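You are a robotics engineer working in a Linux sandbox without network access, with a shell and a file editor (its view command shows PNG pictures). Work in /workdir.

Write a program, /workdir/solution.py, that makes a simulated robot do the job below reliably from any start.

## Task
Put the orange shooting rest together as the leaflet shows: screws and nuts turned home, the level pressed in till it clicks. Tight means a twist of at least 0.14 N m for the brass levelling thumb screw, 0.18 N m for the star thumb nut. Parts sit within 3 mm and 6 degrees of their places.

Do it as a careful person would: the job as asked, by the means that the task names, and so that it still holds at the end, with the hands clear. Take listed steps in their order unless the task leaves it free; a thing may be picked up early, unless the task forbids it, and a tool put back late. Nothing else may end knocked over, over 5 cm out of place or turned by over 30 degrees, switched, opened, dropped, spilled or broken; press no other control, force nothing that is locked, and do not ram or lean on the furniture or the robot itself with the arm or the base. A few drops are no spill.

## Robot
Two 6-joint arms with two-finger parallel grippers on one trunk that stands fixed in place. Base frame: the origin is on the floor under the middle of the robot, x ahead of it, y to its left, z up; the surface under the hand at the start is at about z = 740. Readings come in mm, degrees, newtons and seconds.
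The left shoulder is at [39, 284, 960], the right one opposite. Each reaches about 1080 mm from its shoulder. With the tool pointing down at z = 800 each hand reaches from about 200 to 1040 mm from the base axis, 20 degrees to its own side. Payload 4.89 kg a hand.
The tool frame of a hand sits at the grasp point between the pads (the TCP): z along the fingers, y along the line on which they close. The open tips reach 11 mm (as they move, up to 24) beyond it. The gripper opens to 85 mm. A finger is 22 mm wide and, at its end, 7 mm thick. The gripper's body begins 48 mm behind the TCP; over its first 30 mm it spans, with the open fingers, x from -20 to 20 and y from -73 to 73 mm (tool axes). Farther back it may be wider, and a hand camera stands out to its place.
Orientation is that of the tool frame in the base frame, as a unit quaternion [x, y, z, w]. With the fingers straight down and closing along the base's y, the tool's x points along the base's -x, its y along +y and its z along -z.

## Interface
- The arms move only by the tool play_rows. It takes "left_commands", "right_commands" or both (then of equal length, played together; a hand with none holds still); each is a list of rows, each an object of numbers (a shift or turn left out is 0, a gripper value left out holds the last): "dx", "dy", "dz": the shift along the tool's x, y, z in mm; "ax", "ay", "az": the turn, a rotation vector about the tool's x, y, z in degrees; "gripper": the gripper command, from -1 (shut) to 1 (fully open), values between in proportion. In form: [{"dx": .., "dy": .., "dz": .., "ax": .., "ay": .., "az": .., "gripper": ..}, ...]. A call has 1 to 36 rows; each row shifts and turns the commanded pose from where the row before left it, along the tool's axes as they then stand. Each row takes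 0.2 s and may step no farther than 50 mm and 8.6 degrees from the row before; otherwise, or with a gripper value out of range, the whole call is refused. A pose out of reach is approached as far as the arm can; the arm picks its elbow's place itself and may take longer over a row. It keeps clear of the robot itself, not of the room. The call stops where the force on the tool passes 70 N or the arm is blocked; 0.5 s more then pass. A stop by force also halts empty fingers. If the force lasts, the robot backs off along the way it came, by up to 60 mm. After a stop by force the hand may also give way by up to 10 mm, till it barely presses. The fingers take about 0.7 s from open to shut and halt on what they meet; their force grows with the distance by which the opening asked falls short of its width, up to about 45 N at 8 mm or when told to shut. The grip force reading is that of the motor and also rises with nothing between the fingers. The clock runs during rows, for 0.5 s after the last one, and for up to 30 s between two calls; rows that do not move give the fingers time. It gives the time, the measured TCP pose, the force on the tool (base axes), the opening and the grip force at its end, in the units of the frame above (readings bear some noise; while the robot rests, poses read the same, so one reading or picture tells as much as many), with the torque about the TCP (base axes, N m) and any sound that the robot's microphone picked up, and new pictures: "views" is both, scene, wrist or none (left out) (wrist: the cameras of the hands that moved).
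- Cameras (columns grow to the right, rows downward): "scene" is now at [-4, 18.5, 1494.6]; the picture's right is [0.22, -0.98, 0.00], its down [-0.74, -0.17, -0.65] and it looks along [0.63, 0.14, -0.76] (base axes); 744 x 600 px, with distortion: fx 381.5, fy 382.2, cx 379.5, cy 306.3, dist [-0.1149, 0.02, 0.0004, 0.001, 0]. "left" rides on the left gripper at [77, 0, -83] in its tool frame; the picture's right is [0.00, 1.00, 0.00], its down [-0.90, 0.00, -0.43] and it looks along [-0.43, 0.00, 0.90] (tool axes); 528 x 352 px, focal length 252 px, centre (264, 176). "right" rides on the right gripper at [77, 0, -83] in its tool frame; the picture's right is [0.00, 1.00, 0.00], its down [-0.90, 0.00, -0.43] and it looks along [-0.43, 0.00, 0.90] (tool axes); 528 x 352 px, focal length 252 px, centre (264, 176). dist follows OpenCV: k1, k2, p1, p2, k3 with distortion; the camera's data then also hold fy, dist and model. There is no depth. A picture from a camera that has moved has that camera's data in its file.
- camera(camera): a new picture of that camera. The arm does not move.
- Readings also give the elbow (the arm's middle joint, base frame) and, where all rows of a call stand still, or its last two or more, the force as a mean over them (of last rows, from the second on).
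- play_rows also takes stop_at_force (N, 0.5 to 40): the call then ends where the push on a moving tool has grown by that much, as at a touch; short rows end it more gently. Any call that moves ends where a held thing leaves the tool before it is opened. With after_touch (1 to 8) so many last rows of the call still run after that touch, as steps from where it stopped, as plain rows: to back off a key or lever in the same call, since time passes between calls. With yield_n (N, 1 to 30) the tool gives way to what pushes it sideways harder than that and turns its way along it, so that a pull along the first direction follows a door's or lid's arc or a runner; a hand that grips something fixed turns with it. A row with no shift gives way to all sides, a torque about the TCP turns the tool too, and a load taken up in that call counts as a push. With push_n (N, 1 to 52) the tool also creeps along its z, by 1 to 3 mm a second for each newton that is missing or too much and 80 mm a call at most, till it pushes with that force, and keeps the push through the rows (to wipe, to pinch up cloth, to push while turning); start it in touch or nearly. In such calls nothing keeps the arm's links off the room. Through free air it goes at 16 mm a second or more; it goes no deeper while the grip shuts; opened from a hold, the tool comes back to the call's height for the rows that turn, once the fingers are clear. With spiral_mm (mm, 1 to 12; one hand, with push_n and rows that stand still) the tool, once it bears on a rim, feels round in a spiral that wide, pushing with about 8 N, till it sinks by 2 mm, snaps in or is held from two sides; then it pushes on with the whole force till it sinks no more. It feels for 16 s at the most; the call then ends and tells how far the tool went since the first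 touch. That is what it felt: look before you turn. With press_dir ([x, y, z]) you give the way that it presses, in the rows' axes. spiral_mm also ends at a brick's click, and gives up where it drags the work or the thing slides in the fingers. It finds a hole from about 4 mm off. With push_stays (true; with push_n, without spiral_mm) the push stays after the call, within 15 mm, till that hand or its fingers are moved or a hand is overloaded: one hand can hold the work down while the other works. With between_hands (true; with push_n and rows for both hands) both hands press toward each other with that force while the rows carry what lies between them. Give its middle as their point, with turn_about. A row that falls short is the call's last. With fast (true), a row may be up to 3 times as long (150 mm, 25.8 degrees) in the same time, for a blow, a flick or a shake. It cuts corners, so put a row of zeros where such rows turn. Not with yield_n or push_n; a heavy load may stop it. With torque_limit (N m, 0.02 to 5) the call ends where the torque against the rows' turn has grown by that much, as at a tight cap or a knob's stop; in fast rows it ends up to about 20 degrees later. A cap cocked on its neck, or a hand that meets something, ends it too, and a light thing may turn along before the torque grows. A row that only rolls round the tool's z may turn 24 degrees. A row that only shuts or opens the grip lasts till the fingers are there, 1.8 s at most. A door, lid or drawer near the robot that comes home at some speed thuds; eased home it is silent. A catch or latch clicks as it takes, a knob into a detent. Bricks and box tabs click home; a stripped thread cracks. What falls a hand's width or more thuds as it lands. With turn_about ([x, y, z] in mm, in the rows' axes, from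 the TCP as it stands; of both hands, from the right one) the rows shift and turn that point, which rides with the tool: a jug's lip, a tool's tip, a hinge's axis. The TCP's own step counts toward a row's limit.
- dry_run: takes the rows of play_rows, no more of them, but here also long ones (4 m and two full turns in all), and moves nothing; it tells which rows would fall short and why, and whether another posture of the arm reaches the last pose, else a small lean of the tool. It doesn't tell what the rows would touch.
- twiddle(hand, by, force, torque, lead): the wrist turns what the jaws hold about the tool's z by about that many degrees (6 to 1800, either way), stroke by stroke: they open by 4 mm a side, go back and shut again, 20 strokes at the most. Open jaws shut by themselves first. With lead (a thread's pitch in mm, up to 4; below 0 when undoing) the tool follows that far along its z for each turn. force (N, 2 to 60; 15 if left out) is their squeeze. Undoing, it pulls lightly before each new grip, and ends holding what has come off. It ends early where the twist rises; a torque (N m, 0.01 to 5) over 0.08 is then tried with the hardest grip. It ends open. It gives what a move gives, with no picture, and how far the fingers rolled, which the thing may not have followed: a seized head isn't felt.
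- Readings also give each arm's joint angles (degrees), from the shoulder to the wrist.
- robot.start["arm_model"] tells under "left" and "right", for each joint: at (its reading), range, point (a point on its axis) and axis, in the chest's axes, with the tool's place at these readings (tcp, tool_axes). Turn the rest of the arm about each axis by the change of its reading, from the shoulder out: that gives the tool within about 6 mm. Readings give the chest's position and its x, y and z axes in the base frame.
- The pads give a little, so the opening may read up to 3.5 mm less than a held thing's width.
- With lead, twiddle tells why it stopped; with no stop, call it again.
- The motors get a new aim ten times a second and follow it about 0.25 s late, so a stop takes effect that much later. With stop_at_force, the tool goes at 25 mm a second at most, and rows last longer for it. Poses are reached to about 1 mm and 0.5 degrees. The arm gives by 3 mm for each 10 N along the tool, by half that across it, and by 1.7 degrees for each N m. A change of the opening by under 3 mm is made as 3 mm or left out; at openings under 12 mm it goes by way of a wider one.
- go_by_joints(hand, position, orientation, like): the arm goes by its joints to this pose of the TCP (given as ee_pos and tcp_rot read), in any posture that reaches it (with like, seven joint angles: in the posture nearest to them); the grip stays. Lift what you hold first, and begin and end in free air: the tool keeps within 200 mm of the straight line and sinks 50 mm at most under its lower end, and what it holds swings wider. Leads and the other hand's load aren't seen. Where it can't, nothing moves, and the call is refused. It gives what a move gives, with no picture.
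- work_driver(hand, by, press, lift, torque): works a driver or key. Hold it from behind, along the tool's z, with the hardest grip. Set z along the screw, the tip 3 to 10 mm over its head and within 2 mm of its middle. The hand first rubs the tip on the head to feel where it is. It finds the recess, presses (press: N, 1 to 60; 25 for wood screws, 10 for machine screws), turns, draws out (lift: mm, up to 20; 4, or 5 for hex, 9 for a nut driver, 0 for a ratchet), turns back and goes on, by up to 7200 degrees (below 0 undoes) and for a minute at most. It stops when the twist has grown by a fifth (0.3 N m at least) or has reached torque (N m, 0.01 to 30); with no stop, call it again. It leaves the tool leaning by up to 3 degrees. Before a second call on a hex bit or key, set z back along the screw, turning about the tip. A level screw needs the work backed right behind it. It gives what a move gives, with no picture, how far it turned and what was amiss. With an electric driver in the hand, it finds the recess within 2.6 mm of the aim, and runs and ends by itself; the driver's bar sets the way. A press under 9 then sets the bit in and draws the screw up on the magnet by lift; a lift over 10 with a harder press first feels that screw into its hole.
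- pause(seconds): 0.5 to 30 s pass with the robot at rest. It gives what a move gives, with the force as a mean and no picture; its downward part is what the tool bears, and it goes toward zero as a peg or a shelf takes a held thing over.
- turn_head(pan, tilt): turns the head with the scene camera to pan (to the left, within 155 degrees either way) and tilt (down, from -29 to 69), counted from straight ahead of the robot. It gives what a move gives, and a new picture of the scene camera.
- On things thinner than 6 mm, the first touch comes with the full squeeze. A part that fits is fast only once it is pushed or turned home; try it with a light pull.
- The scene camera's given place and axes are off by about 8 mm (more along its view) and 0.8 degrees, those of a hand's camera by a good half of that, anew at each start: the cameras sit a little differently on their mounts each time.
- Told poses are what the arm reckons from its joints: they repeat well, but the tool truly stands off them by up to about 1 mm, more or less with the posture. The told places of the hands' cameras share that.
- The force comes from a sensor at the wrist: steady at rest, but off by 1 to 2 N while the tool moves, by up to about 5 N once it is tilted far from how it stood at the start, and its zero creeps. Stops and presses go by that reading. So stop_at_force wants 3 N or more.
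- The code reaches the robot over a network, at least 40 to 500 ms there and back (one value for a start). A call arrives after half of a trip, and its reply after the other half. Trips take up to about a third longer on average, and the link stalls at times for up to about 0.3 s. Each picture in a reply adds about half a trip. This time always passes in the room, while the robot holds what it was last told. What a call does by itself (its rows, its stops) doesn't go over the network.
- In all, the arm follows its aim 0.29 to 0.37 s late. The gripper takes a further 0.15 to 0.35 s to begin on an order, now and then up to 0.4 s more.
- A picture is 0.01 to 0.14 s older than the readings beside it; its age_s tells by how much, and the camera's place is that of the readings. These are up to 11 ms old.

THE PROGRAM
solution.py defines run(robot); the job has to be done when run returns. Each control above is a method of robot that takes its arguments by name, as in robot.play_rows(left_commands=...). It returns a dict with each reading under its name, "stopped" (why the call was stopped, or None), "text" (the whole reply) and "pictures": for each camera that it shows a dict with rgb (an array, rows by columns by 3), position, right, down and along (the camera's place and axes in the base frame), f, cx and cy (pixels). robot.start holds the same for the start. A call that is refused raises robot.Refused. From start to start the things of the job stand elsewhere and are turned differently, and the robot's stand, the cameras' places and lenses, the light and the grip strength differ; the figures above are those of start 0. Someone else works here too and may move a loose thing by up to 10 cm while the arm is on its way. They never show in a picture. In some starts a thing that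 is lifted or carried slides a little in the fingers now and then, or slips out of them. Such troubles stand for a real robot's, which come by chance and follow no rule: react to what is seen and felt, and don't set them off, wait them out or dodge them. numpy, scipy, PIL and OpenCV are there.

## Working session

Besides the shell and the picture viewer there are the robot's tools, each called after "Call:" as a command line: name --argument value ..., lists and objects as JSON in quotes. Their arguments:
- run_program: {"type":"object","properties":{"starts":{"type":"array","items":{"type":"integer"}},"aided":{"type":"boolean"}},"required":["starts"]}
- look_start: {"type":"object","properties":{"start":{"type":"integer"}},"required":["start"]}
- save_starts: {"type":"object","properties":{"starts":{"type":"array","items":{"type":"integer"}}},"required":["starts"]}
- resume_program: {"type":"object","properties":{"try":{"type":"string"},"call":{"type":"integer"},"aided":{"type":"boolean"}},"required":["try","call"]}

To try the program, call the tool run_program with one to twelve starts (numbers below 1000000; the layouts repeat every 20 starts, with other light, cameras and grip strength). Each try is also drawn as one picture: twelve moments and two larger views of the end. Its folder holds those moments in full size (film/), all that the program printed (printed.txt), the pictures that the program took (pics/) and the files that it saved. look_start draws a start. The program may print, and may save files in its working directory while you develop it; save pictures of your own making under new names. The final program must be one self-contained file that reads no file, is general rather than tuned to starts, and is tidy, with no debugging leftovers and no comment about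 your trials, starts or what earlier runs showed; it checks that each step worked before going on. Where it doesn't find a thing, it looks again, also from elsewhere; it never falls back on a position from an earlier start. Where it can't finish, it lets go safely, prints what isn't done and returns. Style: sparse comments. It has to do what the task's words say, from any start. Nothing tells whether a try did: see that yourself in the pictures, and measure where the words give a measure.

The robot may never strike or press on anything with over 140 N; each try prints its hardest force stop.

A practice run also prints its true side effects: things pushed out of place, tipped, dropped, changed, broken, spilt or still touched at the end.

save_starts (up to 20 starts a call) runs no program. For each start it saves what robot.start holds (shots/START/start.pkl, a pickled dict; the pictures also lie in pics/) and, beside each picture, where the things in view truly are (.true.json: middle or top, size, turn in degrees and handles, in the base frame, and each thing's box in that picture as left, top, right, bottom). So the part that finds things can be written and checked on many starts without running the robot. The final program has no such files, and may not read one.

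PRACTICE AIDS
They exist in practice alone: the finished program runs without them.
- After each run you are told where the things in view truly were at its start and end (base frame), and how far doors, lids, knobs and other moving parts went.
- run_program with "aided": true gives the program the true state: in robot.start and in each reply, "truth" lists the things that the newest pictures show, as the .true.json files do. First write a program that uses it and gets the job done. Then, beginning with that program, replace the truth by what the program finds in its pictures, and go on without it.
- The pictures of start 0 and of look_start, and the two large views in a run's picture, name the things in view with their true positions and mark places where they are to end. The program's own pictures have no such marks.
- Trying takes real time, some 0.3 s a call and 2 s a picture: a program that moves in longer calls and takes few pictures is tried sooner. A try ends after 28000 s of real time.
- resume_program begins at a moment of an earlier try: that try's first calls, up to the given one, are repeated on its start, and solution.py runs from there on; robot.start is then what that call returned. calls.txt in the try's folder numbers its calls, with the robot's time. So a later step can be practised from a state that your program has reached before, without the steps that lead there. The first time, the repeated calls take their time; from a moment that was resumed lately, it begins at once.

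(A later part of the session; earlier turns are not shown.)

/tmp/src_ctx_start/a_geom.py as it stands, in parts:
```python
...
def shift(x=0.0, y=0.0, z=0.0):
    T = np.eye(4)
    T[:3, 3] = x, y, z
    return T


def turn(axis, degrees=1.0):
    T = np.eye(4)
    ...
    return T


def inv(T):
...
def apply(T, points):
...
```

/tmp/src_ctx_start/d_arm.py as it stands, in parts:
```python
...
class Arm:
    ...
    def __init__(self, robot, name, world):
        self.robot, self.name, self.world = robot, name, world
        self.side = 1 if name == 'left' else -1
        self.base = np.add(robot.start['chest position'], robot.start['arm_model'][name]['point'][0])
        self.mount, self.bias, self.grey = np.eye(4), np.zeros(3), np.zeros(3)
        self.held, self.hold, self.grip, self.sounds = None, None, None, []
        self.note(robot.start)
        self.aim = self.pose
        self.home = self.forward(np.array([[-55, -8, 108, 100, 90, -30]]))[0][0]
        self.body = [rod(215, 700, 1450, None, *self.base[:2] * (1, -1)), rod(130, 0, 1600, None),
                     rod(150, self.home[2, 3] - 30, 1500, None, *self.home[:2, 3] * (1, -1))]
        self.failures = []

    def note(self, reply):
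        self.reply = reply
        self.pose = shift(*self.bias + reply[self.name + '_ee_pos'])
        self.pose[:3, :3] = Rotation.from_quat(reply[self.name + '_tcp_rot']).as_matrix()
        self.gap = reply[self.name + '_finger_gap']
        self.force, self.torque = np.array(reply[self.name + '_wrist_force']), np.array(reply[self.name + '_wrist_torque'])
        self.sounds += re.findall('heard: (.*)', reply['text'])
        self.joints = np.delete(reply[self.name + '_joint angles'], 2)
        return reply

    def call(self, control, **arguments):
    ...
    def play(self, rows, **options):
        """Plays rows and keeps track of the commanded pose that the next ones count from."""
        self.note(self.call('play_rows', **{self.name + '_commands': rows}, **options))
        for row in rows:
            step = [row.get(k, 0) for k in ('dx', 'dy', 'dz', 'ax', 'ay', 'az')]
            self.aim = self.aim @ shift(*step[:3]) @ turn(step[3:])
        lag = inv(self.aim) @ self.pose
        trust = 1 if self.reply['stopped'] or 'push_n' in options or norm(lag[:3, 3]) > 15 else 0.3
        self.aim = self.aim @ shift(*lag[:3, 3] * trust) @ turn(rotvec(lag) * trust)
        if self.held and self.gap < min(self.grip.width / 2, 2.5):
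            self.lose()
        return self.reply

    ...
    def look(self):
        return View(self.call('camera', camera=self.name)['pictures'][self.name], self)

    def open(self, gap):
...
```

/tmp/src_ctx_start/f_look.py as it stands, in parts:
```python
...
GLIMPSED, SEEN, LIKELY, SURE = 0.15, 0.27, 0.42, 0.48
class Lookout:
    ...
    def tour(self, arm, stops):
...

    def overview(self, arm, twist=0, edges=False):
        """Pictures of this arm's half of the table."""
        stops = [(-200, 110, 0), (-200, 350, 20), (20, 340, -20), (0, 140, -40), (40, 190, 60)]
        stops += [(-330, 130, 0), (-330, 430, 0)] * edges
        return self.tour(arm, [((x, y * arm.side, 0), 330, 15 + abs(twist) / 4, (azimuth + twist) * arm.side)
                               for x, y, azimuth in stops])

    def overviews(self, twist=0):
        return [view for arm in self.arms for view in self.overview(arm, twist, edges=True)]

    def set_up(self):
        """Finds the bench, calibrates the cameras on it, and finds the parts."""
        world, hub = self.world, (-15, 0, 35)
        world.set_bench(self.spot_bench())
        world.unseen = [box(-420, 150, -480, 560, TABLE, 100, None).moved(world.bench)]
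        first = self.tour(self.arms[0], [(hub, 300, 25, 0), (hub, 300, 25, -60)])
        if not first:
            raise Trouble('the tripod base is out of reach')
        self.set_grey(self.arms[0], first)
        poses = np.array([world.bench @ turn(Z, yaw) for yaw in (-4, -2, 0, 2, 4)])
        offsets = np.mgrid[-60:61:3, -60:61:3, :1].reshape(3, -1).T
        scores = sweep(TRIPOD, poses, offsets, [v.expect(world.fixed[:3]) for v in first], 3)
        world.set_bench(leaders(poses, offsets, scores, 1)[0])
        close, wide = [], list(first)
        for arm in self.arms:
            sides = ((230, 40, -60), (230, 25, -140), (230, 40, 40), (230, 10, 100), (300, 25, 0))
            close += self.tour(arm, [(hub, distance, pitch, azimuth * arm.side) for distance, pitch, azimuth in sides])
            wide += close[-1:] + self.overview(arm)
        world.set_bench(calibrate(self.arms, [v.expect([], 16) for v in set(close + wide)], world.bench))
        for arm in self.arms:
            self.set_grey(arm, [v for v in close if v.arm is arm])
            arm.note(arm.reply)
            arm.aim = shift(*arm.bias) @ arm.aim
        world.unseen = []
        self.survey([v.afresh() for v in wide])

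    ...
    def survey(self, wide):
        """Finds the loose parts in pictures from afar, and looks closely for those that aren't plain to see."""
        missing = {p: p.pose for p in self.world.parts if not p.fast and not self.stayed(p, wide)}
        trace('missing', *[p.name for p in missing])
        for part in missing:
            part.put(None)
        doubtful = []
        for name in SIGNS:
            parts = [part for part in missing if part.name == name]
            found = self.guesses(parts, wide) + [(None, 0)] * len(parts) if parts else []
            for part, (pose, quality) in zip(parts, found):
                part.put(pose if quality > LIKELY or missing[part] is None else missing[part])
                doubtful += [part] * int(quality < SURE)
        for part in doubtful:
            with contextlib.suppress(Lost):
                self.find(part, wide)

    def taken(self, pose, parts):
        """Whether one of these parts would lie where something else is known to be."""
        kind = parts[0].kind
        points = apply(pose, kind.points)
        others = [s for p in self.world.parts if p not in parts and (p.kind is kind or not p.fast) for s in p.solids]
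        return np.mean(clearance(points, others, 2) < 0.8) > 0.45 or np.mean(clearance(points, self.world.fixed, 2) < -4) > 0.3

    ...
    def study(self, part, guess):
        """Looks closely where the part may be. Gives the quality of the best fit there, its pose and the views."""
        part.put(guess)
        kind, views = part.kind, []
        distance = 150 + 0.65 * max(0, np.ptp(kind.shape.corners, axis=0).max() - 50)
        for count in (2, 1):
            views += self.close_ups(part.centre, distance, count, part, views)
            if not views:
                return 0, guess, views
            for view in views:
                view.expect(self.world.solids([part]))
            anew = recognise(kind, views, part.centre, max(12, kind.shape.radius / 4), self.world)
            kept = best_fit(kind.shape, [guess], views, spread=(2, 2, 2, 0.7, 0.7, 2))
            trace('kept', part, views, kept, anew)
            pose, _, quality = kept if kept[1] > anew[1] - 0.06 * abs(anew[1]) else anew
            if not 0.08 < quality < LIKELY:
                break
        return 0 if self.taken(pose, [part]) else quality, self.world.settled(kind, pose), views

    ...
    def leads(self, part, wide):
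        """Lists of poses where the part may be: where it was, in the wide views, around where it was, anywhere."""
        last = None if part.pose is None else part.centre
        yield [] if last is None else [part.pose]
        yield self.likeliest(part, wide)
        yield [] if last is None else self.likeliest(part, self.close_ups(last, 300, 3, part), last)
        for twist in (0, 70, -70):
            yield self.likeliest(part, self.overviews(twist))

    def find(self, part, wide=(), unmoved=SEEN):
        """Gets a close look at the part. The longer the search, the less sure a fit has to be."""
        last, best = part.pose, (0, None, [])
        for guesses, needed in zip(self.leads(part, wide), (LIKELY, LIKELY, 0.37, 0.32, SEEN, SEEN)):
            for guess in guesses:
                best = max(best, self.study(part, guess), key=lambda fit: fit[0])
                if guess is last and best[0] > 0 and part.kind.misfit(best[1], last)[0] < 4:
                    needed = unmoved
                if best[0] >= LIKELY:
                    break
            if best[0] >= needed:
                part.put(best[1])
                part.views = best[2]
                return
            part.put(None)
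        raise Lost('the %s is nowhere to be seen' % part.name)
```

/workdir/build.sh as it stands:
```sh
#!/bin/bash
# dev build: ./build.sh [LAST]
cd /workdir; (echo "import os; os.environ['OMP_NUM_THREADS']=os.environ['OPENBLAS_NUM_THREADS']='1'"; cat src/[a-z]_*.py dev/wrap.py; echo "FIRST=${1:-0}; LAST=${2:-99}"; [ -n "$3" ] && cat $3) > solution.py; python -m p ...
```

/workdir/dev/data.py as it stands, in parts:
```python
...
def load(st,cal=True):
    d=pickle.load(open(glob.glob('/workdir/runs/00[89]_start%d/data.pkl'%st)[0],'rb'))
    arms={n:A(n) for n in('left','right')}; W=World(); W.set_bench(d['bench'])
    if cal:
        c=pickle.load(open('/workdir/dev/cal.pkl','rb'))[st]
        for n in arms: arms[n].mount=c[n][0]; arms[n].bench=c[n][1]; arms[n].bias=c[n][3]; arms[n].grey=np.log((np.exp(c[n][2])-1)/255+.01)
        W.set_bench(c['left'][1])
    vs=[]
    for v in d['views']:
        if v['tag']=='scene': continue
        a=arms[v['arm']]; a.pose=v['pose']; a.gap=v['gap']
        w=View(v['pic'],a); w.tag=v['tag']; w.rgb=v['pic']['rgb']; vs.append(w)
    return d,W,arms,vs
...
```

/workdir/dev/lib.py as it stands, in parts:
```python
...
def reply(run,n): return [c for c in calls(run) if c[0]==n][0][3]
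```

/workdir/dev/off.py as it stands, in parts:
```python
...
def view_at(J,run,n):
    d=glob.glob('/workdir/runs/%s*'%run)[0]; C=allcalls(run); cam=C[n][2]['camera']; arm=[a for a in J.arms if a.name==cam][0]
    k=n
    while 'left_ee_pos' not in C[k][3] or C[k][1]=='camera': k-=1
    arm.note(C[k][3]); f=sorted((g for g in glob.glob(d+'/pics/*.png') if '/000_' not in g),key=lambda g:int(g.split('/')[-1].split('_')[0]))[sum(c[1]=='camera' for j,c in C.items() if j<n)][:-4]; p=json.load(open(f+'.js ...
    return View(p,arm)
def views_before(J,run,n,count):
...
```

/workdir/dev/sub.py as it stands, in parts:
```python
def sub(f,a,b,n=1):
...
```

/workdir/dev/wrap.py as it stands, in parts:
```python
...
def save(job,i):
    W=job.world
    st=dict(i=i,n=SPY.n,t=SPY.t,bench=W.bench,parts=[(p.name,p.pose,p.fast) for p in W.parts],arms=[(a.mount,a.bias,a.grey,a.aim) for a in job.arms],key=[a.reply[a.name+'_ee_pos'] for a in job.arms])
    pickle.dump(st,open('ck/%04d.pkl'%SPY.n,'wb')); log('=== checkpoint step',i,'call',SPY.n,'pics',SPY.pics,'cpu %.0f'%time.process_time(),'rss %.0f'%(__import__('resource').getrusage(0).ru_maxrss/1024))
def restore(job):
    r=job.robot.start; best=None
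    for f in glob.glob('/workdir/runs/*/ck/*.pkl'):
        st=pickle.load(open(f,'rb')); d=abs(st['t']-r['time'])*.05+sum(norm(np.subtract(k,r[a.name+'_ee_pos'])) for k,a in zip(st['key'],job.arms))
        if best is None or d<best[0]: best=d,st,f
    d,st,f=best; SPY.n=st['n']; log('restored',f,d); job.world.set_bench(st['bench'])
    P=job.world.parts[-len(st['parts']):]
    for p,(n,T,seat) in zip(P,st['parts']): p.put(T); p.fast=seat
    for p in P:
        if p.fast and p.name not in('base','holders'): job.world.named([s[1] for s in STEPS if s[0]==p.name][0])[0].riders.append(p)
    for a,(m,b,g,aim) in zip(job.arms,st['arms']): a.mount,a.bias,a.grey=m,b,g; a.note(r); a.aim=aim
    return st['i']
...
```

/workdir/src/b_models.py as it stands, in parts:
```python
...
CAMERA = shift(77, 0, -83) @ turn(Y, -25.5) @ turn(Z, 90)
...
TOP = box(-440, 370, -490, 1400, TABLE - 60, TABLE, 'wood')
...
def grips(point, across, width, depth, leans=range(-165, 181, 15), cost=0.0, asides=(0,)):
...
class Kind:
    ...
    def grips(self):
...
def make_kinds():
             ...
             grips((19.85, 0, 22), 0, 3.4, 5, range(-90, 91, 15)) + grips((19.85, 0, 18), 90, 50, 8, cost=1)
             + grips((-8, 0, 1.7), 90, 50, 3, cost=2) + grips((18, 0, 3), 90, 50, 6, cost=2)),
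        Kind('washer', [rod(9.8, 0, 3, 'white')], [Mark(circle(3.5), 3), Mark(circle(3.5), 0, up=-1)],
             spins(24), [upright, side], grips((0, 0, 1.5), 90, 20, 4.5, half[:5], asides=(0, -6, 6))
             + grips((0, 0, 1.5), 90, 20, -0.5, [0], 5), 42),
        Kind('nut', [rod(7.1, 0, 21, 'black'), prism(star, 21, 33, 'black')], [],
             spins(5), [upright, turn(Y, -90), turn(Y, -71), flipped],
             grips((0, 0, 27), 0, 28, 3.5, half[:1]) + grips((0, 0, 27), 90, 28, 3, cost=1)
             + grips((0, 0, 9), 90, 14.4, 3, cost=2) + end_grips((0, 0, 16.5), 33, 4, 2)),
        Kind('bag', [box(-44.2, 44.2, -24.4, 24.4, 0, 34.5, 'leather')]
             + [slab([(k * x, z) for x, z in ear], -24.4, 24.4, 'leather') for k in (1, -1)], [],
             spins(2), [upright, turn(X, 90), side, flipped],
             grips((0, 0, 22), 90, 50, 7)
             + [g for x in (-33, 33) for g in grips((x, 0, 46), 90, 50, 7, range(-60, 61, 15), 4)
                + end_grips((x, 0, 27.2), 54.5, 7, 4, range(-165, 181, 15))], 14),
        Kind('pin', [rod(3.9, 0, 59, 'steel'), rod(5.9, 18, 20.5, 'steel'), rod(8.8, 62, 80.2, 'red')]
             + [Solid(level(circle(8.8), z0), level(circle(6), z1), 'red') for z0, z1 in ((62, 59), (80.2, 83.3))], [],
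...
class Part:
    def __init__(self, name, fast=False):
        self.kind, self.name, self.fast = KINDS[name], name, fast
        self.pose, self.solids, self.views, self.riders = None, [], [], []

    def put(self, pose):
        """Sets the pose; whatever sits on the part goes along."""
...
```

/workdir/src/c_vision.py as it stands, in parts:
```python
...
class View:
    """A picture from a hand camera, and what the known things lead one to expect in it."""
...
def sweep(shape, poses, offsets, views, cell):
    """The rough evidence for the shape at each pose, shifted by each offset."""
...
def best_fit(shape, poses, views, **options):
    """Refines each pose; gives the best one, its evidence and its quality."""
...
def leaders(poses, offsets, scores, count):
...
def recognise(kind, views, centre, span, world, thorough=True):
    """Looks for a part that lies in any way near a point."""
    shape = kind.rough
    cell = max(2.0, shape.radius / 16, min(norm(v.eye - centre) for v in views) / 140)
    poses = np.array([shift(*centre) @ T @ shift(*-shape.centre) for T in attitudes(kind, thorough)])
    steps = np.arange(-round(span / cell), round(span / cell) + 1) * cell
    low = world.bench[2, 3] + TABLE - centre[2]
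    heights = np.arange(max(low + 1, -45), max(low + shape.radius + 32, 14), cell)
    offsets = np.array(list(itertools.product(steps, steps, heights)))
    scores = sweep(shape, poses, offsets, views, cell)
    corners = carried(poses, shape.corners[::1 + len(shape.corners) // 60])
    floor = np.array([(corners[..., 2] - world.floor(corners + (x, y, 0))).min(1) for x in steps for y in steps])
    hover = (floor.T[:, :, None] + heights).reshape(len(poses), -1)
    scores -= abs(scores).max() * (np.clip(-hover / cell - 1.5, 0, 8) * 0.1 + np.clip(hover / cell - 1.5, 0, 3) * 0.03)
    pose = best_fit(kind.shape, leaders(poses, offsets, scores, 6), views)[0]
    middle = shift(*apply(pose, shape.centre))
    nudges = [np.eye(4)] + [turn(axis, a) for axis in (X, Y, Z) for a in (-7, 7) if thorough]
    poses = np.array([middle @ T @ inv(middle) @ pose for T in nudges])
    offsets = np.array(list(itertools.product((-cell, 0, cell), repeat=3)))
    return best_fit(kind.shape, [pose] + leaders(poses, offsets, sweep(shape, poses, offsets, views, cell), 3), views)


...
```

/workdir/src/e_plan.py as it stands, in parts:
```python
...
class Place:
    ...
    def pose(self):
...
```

View /workdir/pics/a.png

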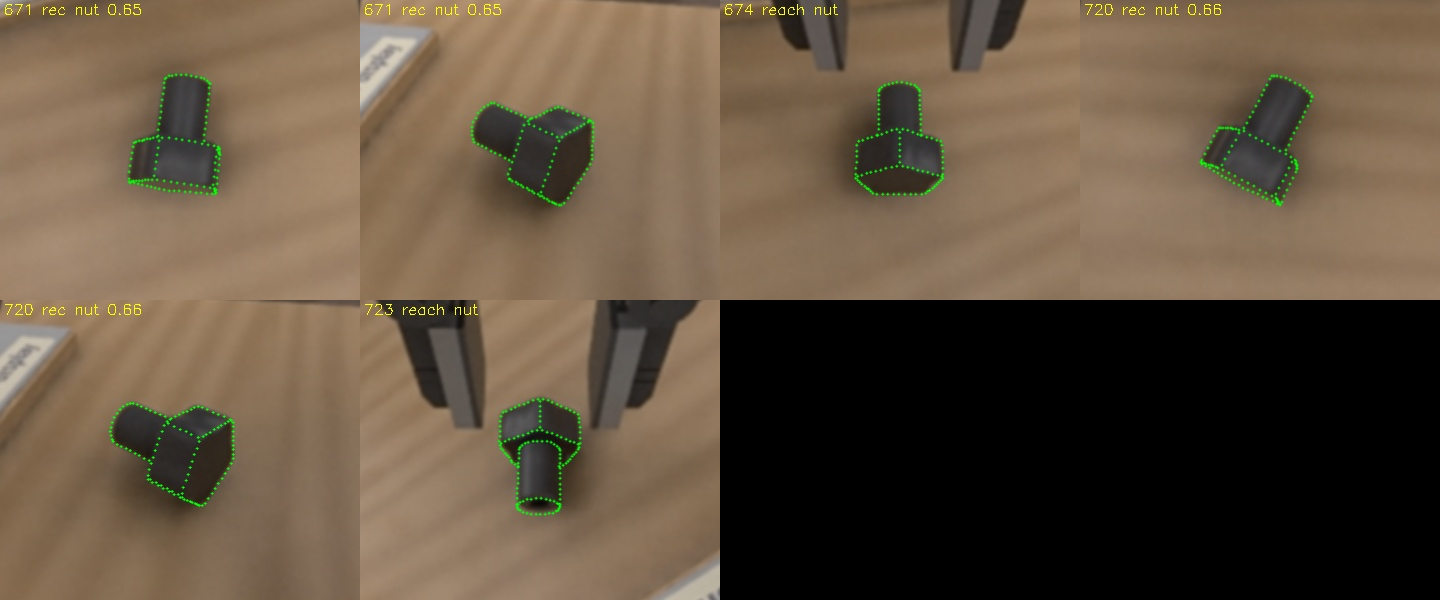

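```bash
cd /workdir && rm -rf /tmp/src_ctx2 && cp -r src /tmp/src_ctx2 && cat dev/sub.py && cat > /tmp/e1.py <<'E'
import sys; sys.path.insert(0,'/workdir/dev')
from sub import sub
sub('b_models.py',"grips((0, 0, 9), 90, 14.4, 3, cost=2)","grips((0, 0, 7), 90, 14.4, 3, cost=2)")
# tool reckoned from the camera
sub('d_arm.py',"self.mount, self.bias, self.grey = np.eye(4), np.zeros(3), np.zeros(3)","self.mount, self.bias, self.offset, self.grey = np.eye(4), np.zeros(3), np.zeros(3), np.zeros(3)")
sub('d_arm.py',"self.pose = shift(*self.bias + reply[self.name + '_ee_pos'])","self.pose = shift(*self.offset + reply[self.name + '_ee_pos'])")
sub('d_arm.py',"""        return View(self.call('camera', camera=self.name)['pictures'][self.name], self)
""","""        \"\"\"Takes a picture. The told places of tool and camera disagree a little; the tool is reckoned from the camera.\"\"\"
        picture = self.call('camera', camera=self.name)['pictures'][self.name]
        change = 0.6 * np.clip(self.bias + picture['position'] - (self.pose @ CAMERA)[:3, 3], -1.5, 1.5)
        self.offset, self.pose, self.aim = self.offset + change, shift(*change) @ self.pose, shift(*change) @ self.aim
        return View(picture, self)
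""")
sub('f_look.py',"""            arm.note(arm.reply)
            arm.aim = shift(*arm.bias) @ arm.aim
""","")
# half-turned look-alike
sub('c_vision.py',"""    return best_fit(kind.shape, [pose] + leaders(poses, offsets, sweep(shape, poses, offsets, views, cell), 3), views)
""","""    starts = [pose] + [pose @ turn(Z, 180)] * (kind.name == 'cradle')
    return best_fit(kind.shape, starts + leaders(poses, offsets, sweep(shape, poses, offsets, views, cell), 3), views)
""")
# weak evidence
sub('f_look.py',"""            pose, _, quality = kept if kept[1] > anew[1] - 0.06 * abs(anew[1]) else anew
""","""            pose, evidence, quality = kept if kept[1] > anew[1] - 0.06 * abs(anew[1]) else anew
            quality *= np.clip(evidence / 95, 0, 1)
""")
# off the table
sub('f_look.py',"""        \"\"\"Whether one of these parts would lie where something else is known to be.\"\"\"
        kind = parts[0].kind
""","""        \"\"\"Whether one of these parts would lie off the table, or where something else is known to be.\"\"\"
        kind = parts[0].kind
        if (apply(inv(self.world.bench) @ pose, kind.shape.centre)[:2] < TOP.least[:2] + 3).any():
            return True
""")
# overview over the work
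sub('f_look.py',"""        stops = [(-200, 110, 0), (-200, 350, 20), (20, 340, -20), (0, 140, -40), (40, 190, 60)]
        stops += [(-330, 130, 0), (-330, 430, 0)] * edges
        return self.tour(arm, [((x, y * arm.side, 0), 330, 15 + abs(twist) / 4, (azimuth + twist) * arm.side)
                               for x, y, azimuth in stops])
""","""        stops = [(-200, 110, 0, 0), (-200, 350, 0, 20), (20, 340, 0, -20), (0, 140, 0, -40), (40, 190, 0, 60)]
        stops += [(0, 20, 70, -30), (-330, 130, 0, 0), (-330, 430, 0, 0)] * everywhere
        return self.tour(arm, [((x, y * arm.side, z), 330 - z, 15 + abs(twist) / 4, (azimuth + twist) * arm.side)
                               for x, y, z, azimuth in stops])
""")
sub('f_look.py',"def overview(self, arm, twist=0, edges=False):","def overview(self, arm, twist=0, everywhere=False):")
sub('f_look.py',"self.overview(arm, twist, edges=True)","self.overview(arm, twist, everywhere=True)")
# former pose
sub('f_look.py',"""                part.put(pose if quality > LIKELY or missing[part] is None else missing[part])
""","""                part.former = missing[part] if quality > LIKELY else None
                part.put(pose if quality > LIKELY or missing[part] is None else missing[part])
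""")
sub('f_look.py',"""        yield [] if last is None else [part.pose]
""","""        yield [pose for pose in (part.pose, part.former) if pose is not None]
""")
sub('f_look.py',"""                part.views = best[2]
""","""                part.views, part.former = best[2], None
""")
sub('b_models.py',"self.pose, self.solids, self.views, self.riders = None, [], [], []","self.pose, self.former, self.solids, self.views, self.riders = None, None, [], [], []")
E
python /tmp/e1.py; W=220 dev/lg.sh 027_start110 0 9999 'ring|TROUBLE' | head -12; grep -h "left the tool" runs/027*/log.txt | cut -c1-260 | head
```

```text
def sub(f,a,b,n=1):
    f='/workdir/'+f; s=open(f).read(); assert a in s,(f,a); open(f,'w').write(s.replace(a,b,n))
46 72 missing screw screw screw level ring wheel column cradle jaw jaw washer washer nut nut bag pin
158 642 TROUBLE A setback: the screw slipped out of the fingers.
277 1010 study ring kept 896 0.79 [-44.9 215.2 10.4] tilt 1 yaw -0 | anew 897 0.80 [-44.9 215.2 10.4] tilt 1 yaw -17 
277 1010 MOVE ring left w 54 lean 0 tilt 1>0 from [-44.9 215.2 10.4] tilt 1 yaw 0 to [ 0. 0.4 55.7] tilt 0 yaw -0 
280 1014 reach ring q 0.82 [ 0.1 -0.2 -0.1] 
291 1033 TROUBLE A setback: the ring is stuck.
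327 1086 missing ring
332 1098 study ring kept 888 0.78 [-45.1 214.9 10.6] tilt 1 yaw 0 | anew 893 0.79 [-45.1 214.9 10.6] tilt 1 yaw 130 
332 1098 MOVE ring left w 54 lean 0 tilt 1>0 from [-45.1 214.9 10.6] tilt 1 yaw 0 to [ 0. 0.6 55.7] tilt 0 yaw -1 
335 1102 reach ring q 0.79 [-0.2 0. 0.1] 
345 1121 still ring q 0.71 [0.2 0.1 0.2] [0.3 0.2 0. ] 
356 1138 study ring kept 553 0.62 [ 0.4 0.9 56. ] tilt 1 yaw -0 | anew 552 0.63 [ 0.4 0.9 55.7] tilt 1 yaw -60 
205 782    . play l 29  [455.6 292.8 850.7] F [-0.4  2.6  0.3] gap 0.0 STOP5 the held thing left the tool
158 642    . play l 36  [520.4 240.6 888.9] F [ 0.9  0.6 -0.6] gap 0.0 STOP4 the held thing left the tool
289 1030    . play l 8 {'stop_at_force': 20} [580.3 234.4 802.6] F [0.2 0.  0.3] gap 42.9 STOP8 the held thing left the tool
370 1162    . play l 28  [587.3 367.3 876.8] F [ 0.1 -0.1  0. ] gap 0.6 STOP5 the held thing left the tool
403 1378    . play r 35  [ 835.2 -308.   968.3] F [-0.1 -0.6 -0.9] gap 5.2 STOP10 the held thing left the toolTraceback (most recent call last):
  File "/tmp/e1.py", line 3, in <module>
    sub('b_models.py',"grips((0, 0, 9), 90, 14.4, 3, cost=2)","grips((0, 0, 7), 90, 14.4, 3, cost=2)")
    ~~~^^^^^^^^^^^^^^^^^^^^^^^^^^^^^^^^^^^^^^^^^^^^^^^^^^^^^^^^^^^^^^^^^^^^^^^^^^^^^^^^^^^^^^^^^^^^^^^
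  File "/workdir/dev/sub.py", line 2, in sub
    f='/workdir/'+f; s=open(f).read(); assert a in s,(f,a); open(f,'w').write(s.replace(a,b,n))
                       ~~~~^^^
FileNotFoundError: [Errno 2] No such file or directory: '/workdir/b_models.py'
```

```bash
cd /workdir && sed -i "s#sub('\([a-z]_\)#sub('src/\1#" /tmp/e1.py && python /tmp/e1.py; grep -H "left the tool" runs/0[12]*/log.txt | grep -vE "gap [0-2]\.[0-9] " | cut -c1-200 | head -30; grep -h "left the tool" runs/0[12]*/log.txt | wc -l
```

```text
runs/015_start1/log.txt:385 1238 TROUBLE the left arm did not arrive: stopped in row 7 (left hand): the held thing left the tool; the commanded pose is now the measured one
runs/020_start17/log.txt:522 1735 TROUBLE the right arm did not arrive: stopped in row 3 (right hand): the held thing left the tool; the commanded pose is now the measured one
runs/020_start4/log.txt:680 2148    . play r 13 {'stop_at_force': 20} [823.  -30.8 959.3] F [ 0.3 -0.9 -0.4] gap 33.8 STOP13 the held thing left the tool
runs/021_start1/log.txt:479 1422    . play r 31  [ 571.6 -256.   941. ] F [ 0.8 -1.  -1.7] gap 19.4 heard: thud | STOP11 the held thing left the tool
runs/021_start1/log.txt:479 1422 TROUBLE the right arm did not arrive: stopped in row 11 (right hand): the held thing left the tool; the commanded pose is now the measured one
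runs/021_start2/log.txt:378 1258    . play l 36  [ 581.  -127.8  976.5] F [-0.9  0.1 -0.1] gap 31.2 heard: thud | STOP12 the held thing left the tool
runs/021_start2/log.txt:378 1258 TROUBLE the left arm did not arrive: stopped in row 12 (left hand): the held thing left the tool; the commanded pose is now the measured one
runs/025_start60/log.txt:764 2037    . play r 36  [ 755.6 -141.8  961.6] F [3.5 0.4 1.5] gap 6.8 heard: thud | STOP15 the held thing left the tool
runs/026_start104/log.txt:404 1421    . play r 36  [ 812.4 -267.4  984.6] F [-0.2  0.6 -0.8] gap 4.5 heard: thud | STOP25 the held thing left the tool
runs/027_start110/log.txt:289 1030    . play l 8 {'stop_at_force': 20} [580.3 234.4 802.6] F [0.2 0.  0.3] gap 42.9 STOP8 the held thing left the tool
runs/027_start112/log.txt:403 1378    . play r 35  [ 835.2 -308.   968.3] F [-0.1 -0.6 -0.9] gap 5.2 STOP10 the held thing left the tool
44
```

```bash
cd /workdir && cat > /tmp/e2.py <<'E'
import sys; sys.path.insert(0,'/workdir/dev')
from sub import sub
sub('src/d_arm.py',"""        if self.held and self.gap < min(self.grip.width / 2, 2.5):
""","""        if self.held and (self.gap < min(self.grip.width / 2, 2.5) or 'left the tool' in (self.reply['stopped'] or '')):
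""")
sub('dev/wrap.py',"key=[a.reply","offsets=[a.offset for a in job.arms],key=[a.reply")
sub('dev/wrap.py',"    for a,(m,b,g,aim) in zip(job.arms,st['arms']): a.mount,a.bias,a.grey=m,b,g; a.note(r)","    for a,(m,b,g,aim),o in zip(job.arms,st['arms'],st.get('offsets') or [x[1] for x in st['arms']]): a.mount,a.bias,a.grey,a.offset=m,b,g,o; a.note(r)")
sub('dev/off.py',"    return View(p,arm)","    arm.offset=arm.offset+arm.bias+p['position']-(arm.pose@CAMERA)[:3,3]; arm.note(C[k][3])\n    return View(p,arm)")
E
python /tmp/e2.py && ./build.sh 0 0 dev/x4.py; grep -h PROBE runs/028_start111/log.txt | cut -d' ' -f3- | head -24
```

```text
built
PROBE before true [ 0.7 -0.6  1. ] tilt 0 seen across -0.4 true across 1.2 q 0.52 gap 22.9
PROBE shut   true [ 0.7 -0.6 -0. ] tilt 1 seen across -0.4 true across 0.5 q 0.53 gap 19.9
PROBE lifted true [ 0.8 -0.9  0.7] tilt 1 seen across -0.3 true across 1.1 q 0.39 gap 19.9
PROBE there  true [0.7 0.4 0.3] tilt 1 seen across -0.1 true across 0.7 q 0.44 gap 19.9
PROBE dz 0.1
PROBE before true [ 0.7 -0.9  1.1] tilt 0 seen across -0.4 true across 1.3 q 0.43 gap 22.9
PROBE shut   true [ 0.7 -0.8  0.1] tilt 1 seen across -0.4 true across 0.6 q 0.51 gap 19.9
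PROBE lifted true [ 0.5 -0.7  0.5] tilt 1 seen across -0.3 true across 0.7 q 0.21 gap 19.9
PROBE there  true [0.9 0.1 0.7] tilt 0 seen across 0.5 true across 1.1 q 0.50 gap 19.9
PROBE dz 0.5
PROBE before true [ 2.  -1.   2.6] tilt 0 seen across 1.2 true across 3.2 q 0.51 gap 22.9
PROBE shut   true [ 2.  -1.   1.6] tilt 0 seen across 1.1 true across 2.6 q 0.54 gap 19.9
PROBE lifted true [ 1.3 -0.7  2.4] tilt 0 seen across 1.2 true across 2.5 q 0.38 gap 19.9
PROBE there  true [ 2.  -0.6  1.7] tilt 1 seen across 2.0 true across 2.7 q 0.54 gap 19.9
PROBE dz 0.2
PROBE before true [ 0.2 -1.2  1.4] tilt 0 seen across -0.3 true across 1.0 q 0.42 gap 23.1
PROBE shut   true [ 0.2 -1.2  1.5] tilt 0 seen across -0.2 true across 1.1 q 0.51 gap 19.9
PROBE lifted true [ 0.1 -0.6  1.4] tilt 0 seen across -0.1 true across 1.0 q 0.33 gap 19.9
PROBE there  true [ 1.5 -1.4  0.4] tilt 0 seen across 0.4 true across 1.4 q 0.50 gap 19.9
PROBE dz -0.2
PROBE before true [ 1.3 -0.5  0.9] tilt 0 seen across -0.3 true across 1.6 q 0.48 gap 23.5
PROBE shut   true [ 1.2 -0.5 -0.1] tilt 1 seen across -0.3 true across 0.9 q 0.57 gap 18.5
PROBE lifted true [ 1.1 -0.5  0.8] tilt 1 seen across -0.4 true across 1.4 q 0.39 gap 18.5
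PROBE there  true [ 0.6 -0.2 -2.2] tilt 1 seen across -1.3 true across -0.9 q 0.48 gap 18.5
```

Call:
run_program --starts '[101,106,107,111]' --aided true

```text
start 101: the program ran to its end; ended at 527 s after 273 calls; force stops 0; side effects: none; picture: runs/029_start101/film.png
truly, at the start (base frame, mm): brass thrust ring middle [580.0, 235.0, 764.0], turned -90.0 degrees; height wheel middle [590.0, 355.0, 767.0], turned -90.0 degrees; square column middle [726.0, 182.0, 799.0], turned -96.0 degrees; black bag cradle middle [695.0, -313.0, 782.0], turned 116.0 degrees; red tipped stop pin middle [710.0, 365.0, 798.0], turned -90.0 degrees; steel side jaw middle [413.0, -3.0, 760.0], turned 139.0 degrees; white nylon washer middle [545.0, -365.0, 765.0], turned -90.0 degrees; steel side jaw middle [454.0, -258.0, 766.0], turned 16.0 degrees; white nylon washer middle [490.0, -365.0, 765.0], turned -90.0 degrees; leather sand bag middle [656.0, -144.0, 780.0], turned 179.0 degrees; brass levelling thumb screw middle [418.0, 317.0, 751.0], turned -90.0 degrees; brass levelling thumb screw middle [413.0, 377.0, 751.0], turned -100.0 degrees; brass levelling thumb screw middle [447.0, 155.0, 756.0], turned 106.0 degrees; round spirit level middle [406.0, 206.0, 749.0], turned 158.0 degrees; star thumb nut middle [455.0, 197.0, 768.0], turned -93.0 degrees; star thumb nut middle [430.0, -135.0, 756.0], turned 169.0 degrees
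truly, at the end (base frame, mm): brass thrust ring middle [580.0, 235.0, 764.0], turned -90.0 degrees; height wheel middle [590.0, 355.0, 767.0], turned -90.0 degrees; square column middle [726.0, 182.0, 799.0], turned -96.0 degrees; black bag cradle middle [695.0, -313.0, 782.0], turned 116.0 degrees; red tipped stop pin middle [710.0, 365.0, 798.0], turned -90.0 degrees; steel side jaw middle [413.0, -2.0, 760.0], turned 139.0 degrees; white nylon washer middle [545.0, -364.0, 765.0], turned -87.0 degrees; steel side jaw middle [454.0, -258.0, 766.0], turned 16.0 degrees; white nylon washer middle [490.0, -365.0, 765.0], turned -83.0 degrees; leather sand bag middle [656.0, -144.0, 780.0], turned 179.0 degrees; brass levelling thumb screw middle [418.0, 317.0, 751.0], turned -90.0 degrees; brass levelling thumb screw middle [413.0, 377.0, 751.0], turned -100.0 degrees; brass levelling thumb screw middle [447.0, 155.0, 756.0], turned 106.0 degrees; round spirit level middle [406.0, 206.0, 749.0], turned 158.0 degrees; star thumb nut middle [455.0, 197.0, 768.0], turned -93.0 degrees; star thumb nut middle [430.0, -135.0, 756.0], turned 169.0 degrees

start 106: the program ran to its end; ended at 476 s after 272 calls; force stops 0; side effects: none; picture: runs/029_start106/film.png
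truly, at the start (base frame, mm): brass thrust ring middle [580.0, 285.0, 764.0], turned -90.0 degrees; height wheel middle [590.0, 405.0, 767.0], turned -90.0 degrees; square column middle [656.0, 259.0, 799.0], turned -114.0 degrees; black bag cradle middle [738.0, -268.0, 781.0], turned -54.0 degrees; red tipped stop pin middle [710.0, 415.0, 798.0], turned -90.0 degrees; steel side jaw middle [430.0, -168.0, 762.0], turned -156.0 degrees; white nylon washer middle [545.0, -315.0, 765.0], turned -90.0 degrees; steel side jaw middle [385.0, -331.0, 754.0], turned 160.0 degrees; white nylon washer middle [490.0, -315.0, 765.0], turned -90.0 degrees; leather sand bag middle [675.0, -110.0, 780.0], turned 0.0 degrees; brass levelling thumb screw middle [528.0, 408.0, 766.0], turned 3.0 degrees; brass levelling thumb screw middle [415.0, 219.0, 751.0], turned 180.0 degrees; brass levelling thumb screw middle [512.0, 283.0, 767.0], turned -56.0 degrees; round spirit level middle [420.0, 389.0, 749.0], turned -179.0 degrees; star thumb nut middle [511.0, -112.0, 768.0], turned -152.0 degrees; star thumb nut middle [387.0, -278.0, 754.0], turned 63.0 degrees
truly, at the end (base frame, mm): brass thrust ring middle [580.0, 285.0, 764.0], turned -90.0 degrees; height wheel middle [590.0, 405.0, 767.0], turned -90.0 degrees; square column middle [656.0, 259.0, 799.0], turned -114.0 degrees; black bag cradle middle [738.0, -268.0, 781.0], turned -54.0 degrees; red tipped stop pin middle [710.0, 415.0, 798.0], turned -90.0 degrees; steel side jaw middle [430.0, -168.0, 762.0], turned -157.0 degrees; white nylon washer middle [545.0, -315.0, 765.0], turned -88.0 degrees; steel side jaw middle [385.0, -331.0, 754.0], turned 160.0 degrees; white nylon washer middle [490.0, -315.0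, 765.0], turned -90.0 degrees; leather sand bag middle [675.0, -110.0, 780.0], turned 0.0 degrees; brass levelling thumb screw middle [528.0, 408.0, 766.0], turned 3.0 degrees; brass levelling thumb screw middle [415.0, 219.0, 751.0], turned 180.0 degrees; brass levelling thumb screw middle [512.0, 283.0, 767.0], turned -56.0 degrees; round spirit level middle [420.0, 389.0, 749.0], turned -179.0 degrees; star thumb nut middle [511.0, -112.0, 768.0], turned -152.0 degrees; star thumb nut middle [387.0, -278.0, 754.0], turned 63.0 degrees

start 107: the program ran to its end; ended at 462 s after 262 calls; force stops 0; side effects: none; picture: runs/029_start107/film.png
truly, at the start (base frame, mm): brass thrust ring middle [730.0, 235.0, 764.0], turned -90.0 degrees; height wheel middle [740.0, 355.0, 767.0], turned -90.0 degrees; square column middle [830.0, 182.0, 799.0], turned 1.0 degrees; black bag cradle middle [824.0, -305.0, 775.0], turned -129.0 degrees; red tipped stop pin middle [860.0, 365.0, 798.0], turned -90.0 degrees; steel side jaw middle [656.0, -155.0, 766.0], turned 106.0 degrees; white nylon washer middle [695.0, -365.0, 765.0], turned -90.0 degrees; steel side jaw middle [581.0, -250.0, 762.0], turned 64.0 degrees; white nylon washer middle [640.0, -365.0, 765.0], turned -90.0 degrees; leather sand bag middle [793.0, -158.0, 780.0], turned -3.0 degrees; brass levelling thumb screw middle [560.0, 355.0, 751.0], turned 27.0 degrees; brass levelling thumb screw middle [539.0, 416.0, 751.0], turned -47.0 degrees; brass levelling thumb screw middle [595.0, -53.0, 767.0], turned -161.0 degrees; round spirit level middle [538.0, -25.0, 749.0], turned -35.0 degrees; star thumb nut middle [541.0, 92.0, 756.0], turned 142.0 degrees; star thumb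 nut middle [538.0, 168.0, 756.0], turned 21.0 degrees
truly, at the end (base frame, mm): brass thrust ring middle [730.0, 235.0, 764.0], turned -90.0 degrees; height wheel middle [740.0, 355.0, 767.0], turned -90.0 degrees; square column middle [830.0, 182.0, 799.0], turned 1.0 degrees; black bag cradle middle [825.0, -305.0, 775.0], turned -130.0 degrees; red tipped stop pin middle [860.0, 365.0, 798.0], turned -90.0 degrees; steel side jaw middle [656.0, -155.0, 766.0], turned 106.0 degrees; white nylon washer middle [696.0, -364.0, 765.0], turned -91.0 degrees; steel side jaw middle [581.0, -250.0, 762.0], turned 64.0 degrees; white nylon washer middle [641.0, -364.0, 765.0], turned -68.0 degrees; leather sand bag middle [793.0, -158.0, 780.0], turned -3.0 degrees; brass levelling thumb screw middle [560.0, 355.0, 751.0], turned 27.0 degrees; brass levelling thumb screw middle [539.0, 416.0, 751.0], turned -47.0 degrees; brass levelling thumb screw middle [596.0, -55.0, 767.0], turned -74.0 degrees; round spirit level middle [538.0, -25.0, 749.0], turned -35.0 degrees; star thumb nut middle [541.0, 92.0, 756.0], turned 142.0 degrees; star thumb nut middle [538.0, 168.0, 756.0], turned 21.0 degrees

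start 111: the program ran to its end; ended at 540 s after 273 calls; force stops 0; side effects: none; picture: runs/029_start111/film.png
truly, at the start (base frame, mm): brass thrust ring middle [680.0, 285.0, 764.0], turned -90.0 degrees; height wheel middle [690.0, 405.0, 767.0], turned -90.0 degrees; square column middle [774.0, 244.0, 799.0], turned -23.0 degrees; black bag cradle middle [819.0, -283.0, 781.0], turned 129.0 degrees; red tipped stop pin middle [810.0, 415.0, 798.0], turned -90.0 degrees; steel side jaw middle [517.0, -128.0, 754.0], turned -159.0 degrees; white nylon washer middle [645.0, -315.0, 765.0], turned -90.0 degrees; steel side jaw middle [620.0, -188.0, 766.0], turned -131.0 degrees; white nylon washer middle [590.0, -315.0, 765.0], turned -90.0 degrees; leather sand bag middle [775.0, -110.0, 780.0], turned 0.0 degrees; brass levelling thumb screw middle [493.0, 435.0, 751.0], turned 55.0 degrees; brass levelling thumb screw middle [515.0, 246.0, 751.0], turned 110.0 degrees; brass levelling thumb screw middle [476.0, 68.0, 755.0], turned -18.0 degrees; round spirit level middle [552.0, 399.0, 761.0], turned 121.0 degrees; star thumb nut middle [607.0, 291.0, 768.0], turned -41.0 degrees; star thumb nut middle [534.0, -196.0, 756.0], turned -21.0 degrees
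truly, at the end (base frame, mm): brass thrust ring middle [680.0, 285.0, 764.0], turned -90.0 degrees; height wheel middle [690.0, 405.0, 767.0], turned -90.0 degrees; square column middle [774.0, 244.0, 799.0], turned -23.0 degrees; black bag cradle middle [819.0, -283.0, 781.0], turned 129.0 degrees; red tipped stop pin middle [810.0, 415.0, 798.0], turned -90.0 degrees; steel side jaw middle [517.0, -128.0, 754.0], turned -159.0 degrees; white nylon washer middle [645.0, -315.0, 765.0], turned -68.0 degrees; steel side jaw middle [620.0, -188.0, 766.0], turned -131.0 degrees; white nylon washer middle [590.0, -314.0, 765.0], turned -117.0 degrees; leather sand bag middle [775.0, -110.0, 780.0], turned 0.0 degrees; brass levelling thumb screw middle [493.0, 435.0, 751.0], turned 55.0 degrees; brass levelling thumb screw middle [515.0, 246.0, 751.0], turned 110.0 degrees; brass levelling thumb screw middle [476.0, 68.0, 755.0], turned -18.0 degrees; round spirit level middle [552.0, 399.0, 761.0], turned 121.0 degrees; star thumb nut middle [607.0, 291.0, 768.0], turned -41.0 degrees; star thumb nut middle [534.0, -196.0, 756.0], turned -21.0 degrees
```

```bash
cd /workdir; for r in 028 029; do for s in 101 106 107 111; do echo -n "$r $s: "; grep -h PROBE runs/${r}_start$s/log.txt | awk '/lifted/{match($0,/seen across (-?[0-9.]+)/); a=substr($0,RSTART+12,RLENGTH-12)} /there/{match($0,/seen across (-?[0-9.]+)/); b=substr($0,RSTART+12,RLENGTH-12); printf "%s>%s  ",a,b} /trouble/{printf "T "}'; echo; done; done
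```

```text
028 101: 0.8>0.2  0.0>-0.4  -1.4>-2.1  -0.2>-1.4  0.1>-0.4  -0.7>-0.9  0.4>-1.2  -0.1>-1.1  
028 106: -0.8>-1.4  0.1>-0.4  -1.4>-2.8  -0.9>-2.7  0.5>0.4  -0.3>-1.1  -0.5>-2.1  -0.5>-2.2  
028 107: -0.5>-1.1  0.1>-0.9  0.3>-0.6  0.1>-0.6  -0.3>-0.9  -0.6>-1.9  0.2>0.0  -0.2>-1.0  
028 111: -0.3>-0.1  -0.3>0.5  1.2>2.0  -0.1>0.4  -0.4>-1.3  -0.4>-0.0  0.0>0.4  -0.2>0.3  
029 101: -0.3>-0.0  -0.0>-0.4  -0.2>-0.2  -0.2>-0.1  -0.1>-0.0  -0.0>-0.3  -0.1>-0.1  0.7>1.0  
029 106: -0.1>-0.3  -0.5>-0.1  0.7>0.4  -0.5>-0.1  -0.5>-0.6  0.1>0.3  -0.1>-0.6  -0.3>0.3  
029 107: -0.8>-0.5  -0.3>-0.8  -0.1>-0.7  -0.3>-0.9  -0.3>0.0  -0.5>-0.5  -0.2>-0.5  0.2>-0.2  
029 111: -0.4>-0.4  -0.5>-0.4  -0.6>-0.7  -0.2>-0.4  -0.1>-2.1  -0.2>0.0  -0.6>-1.1  -0.9>-1.3  
```

```bash
cd /workdir && ./build.sh
```

```text
built
```

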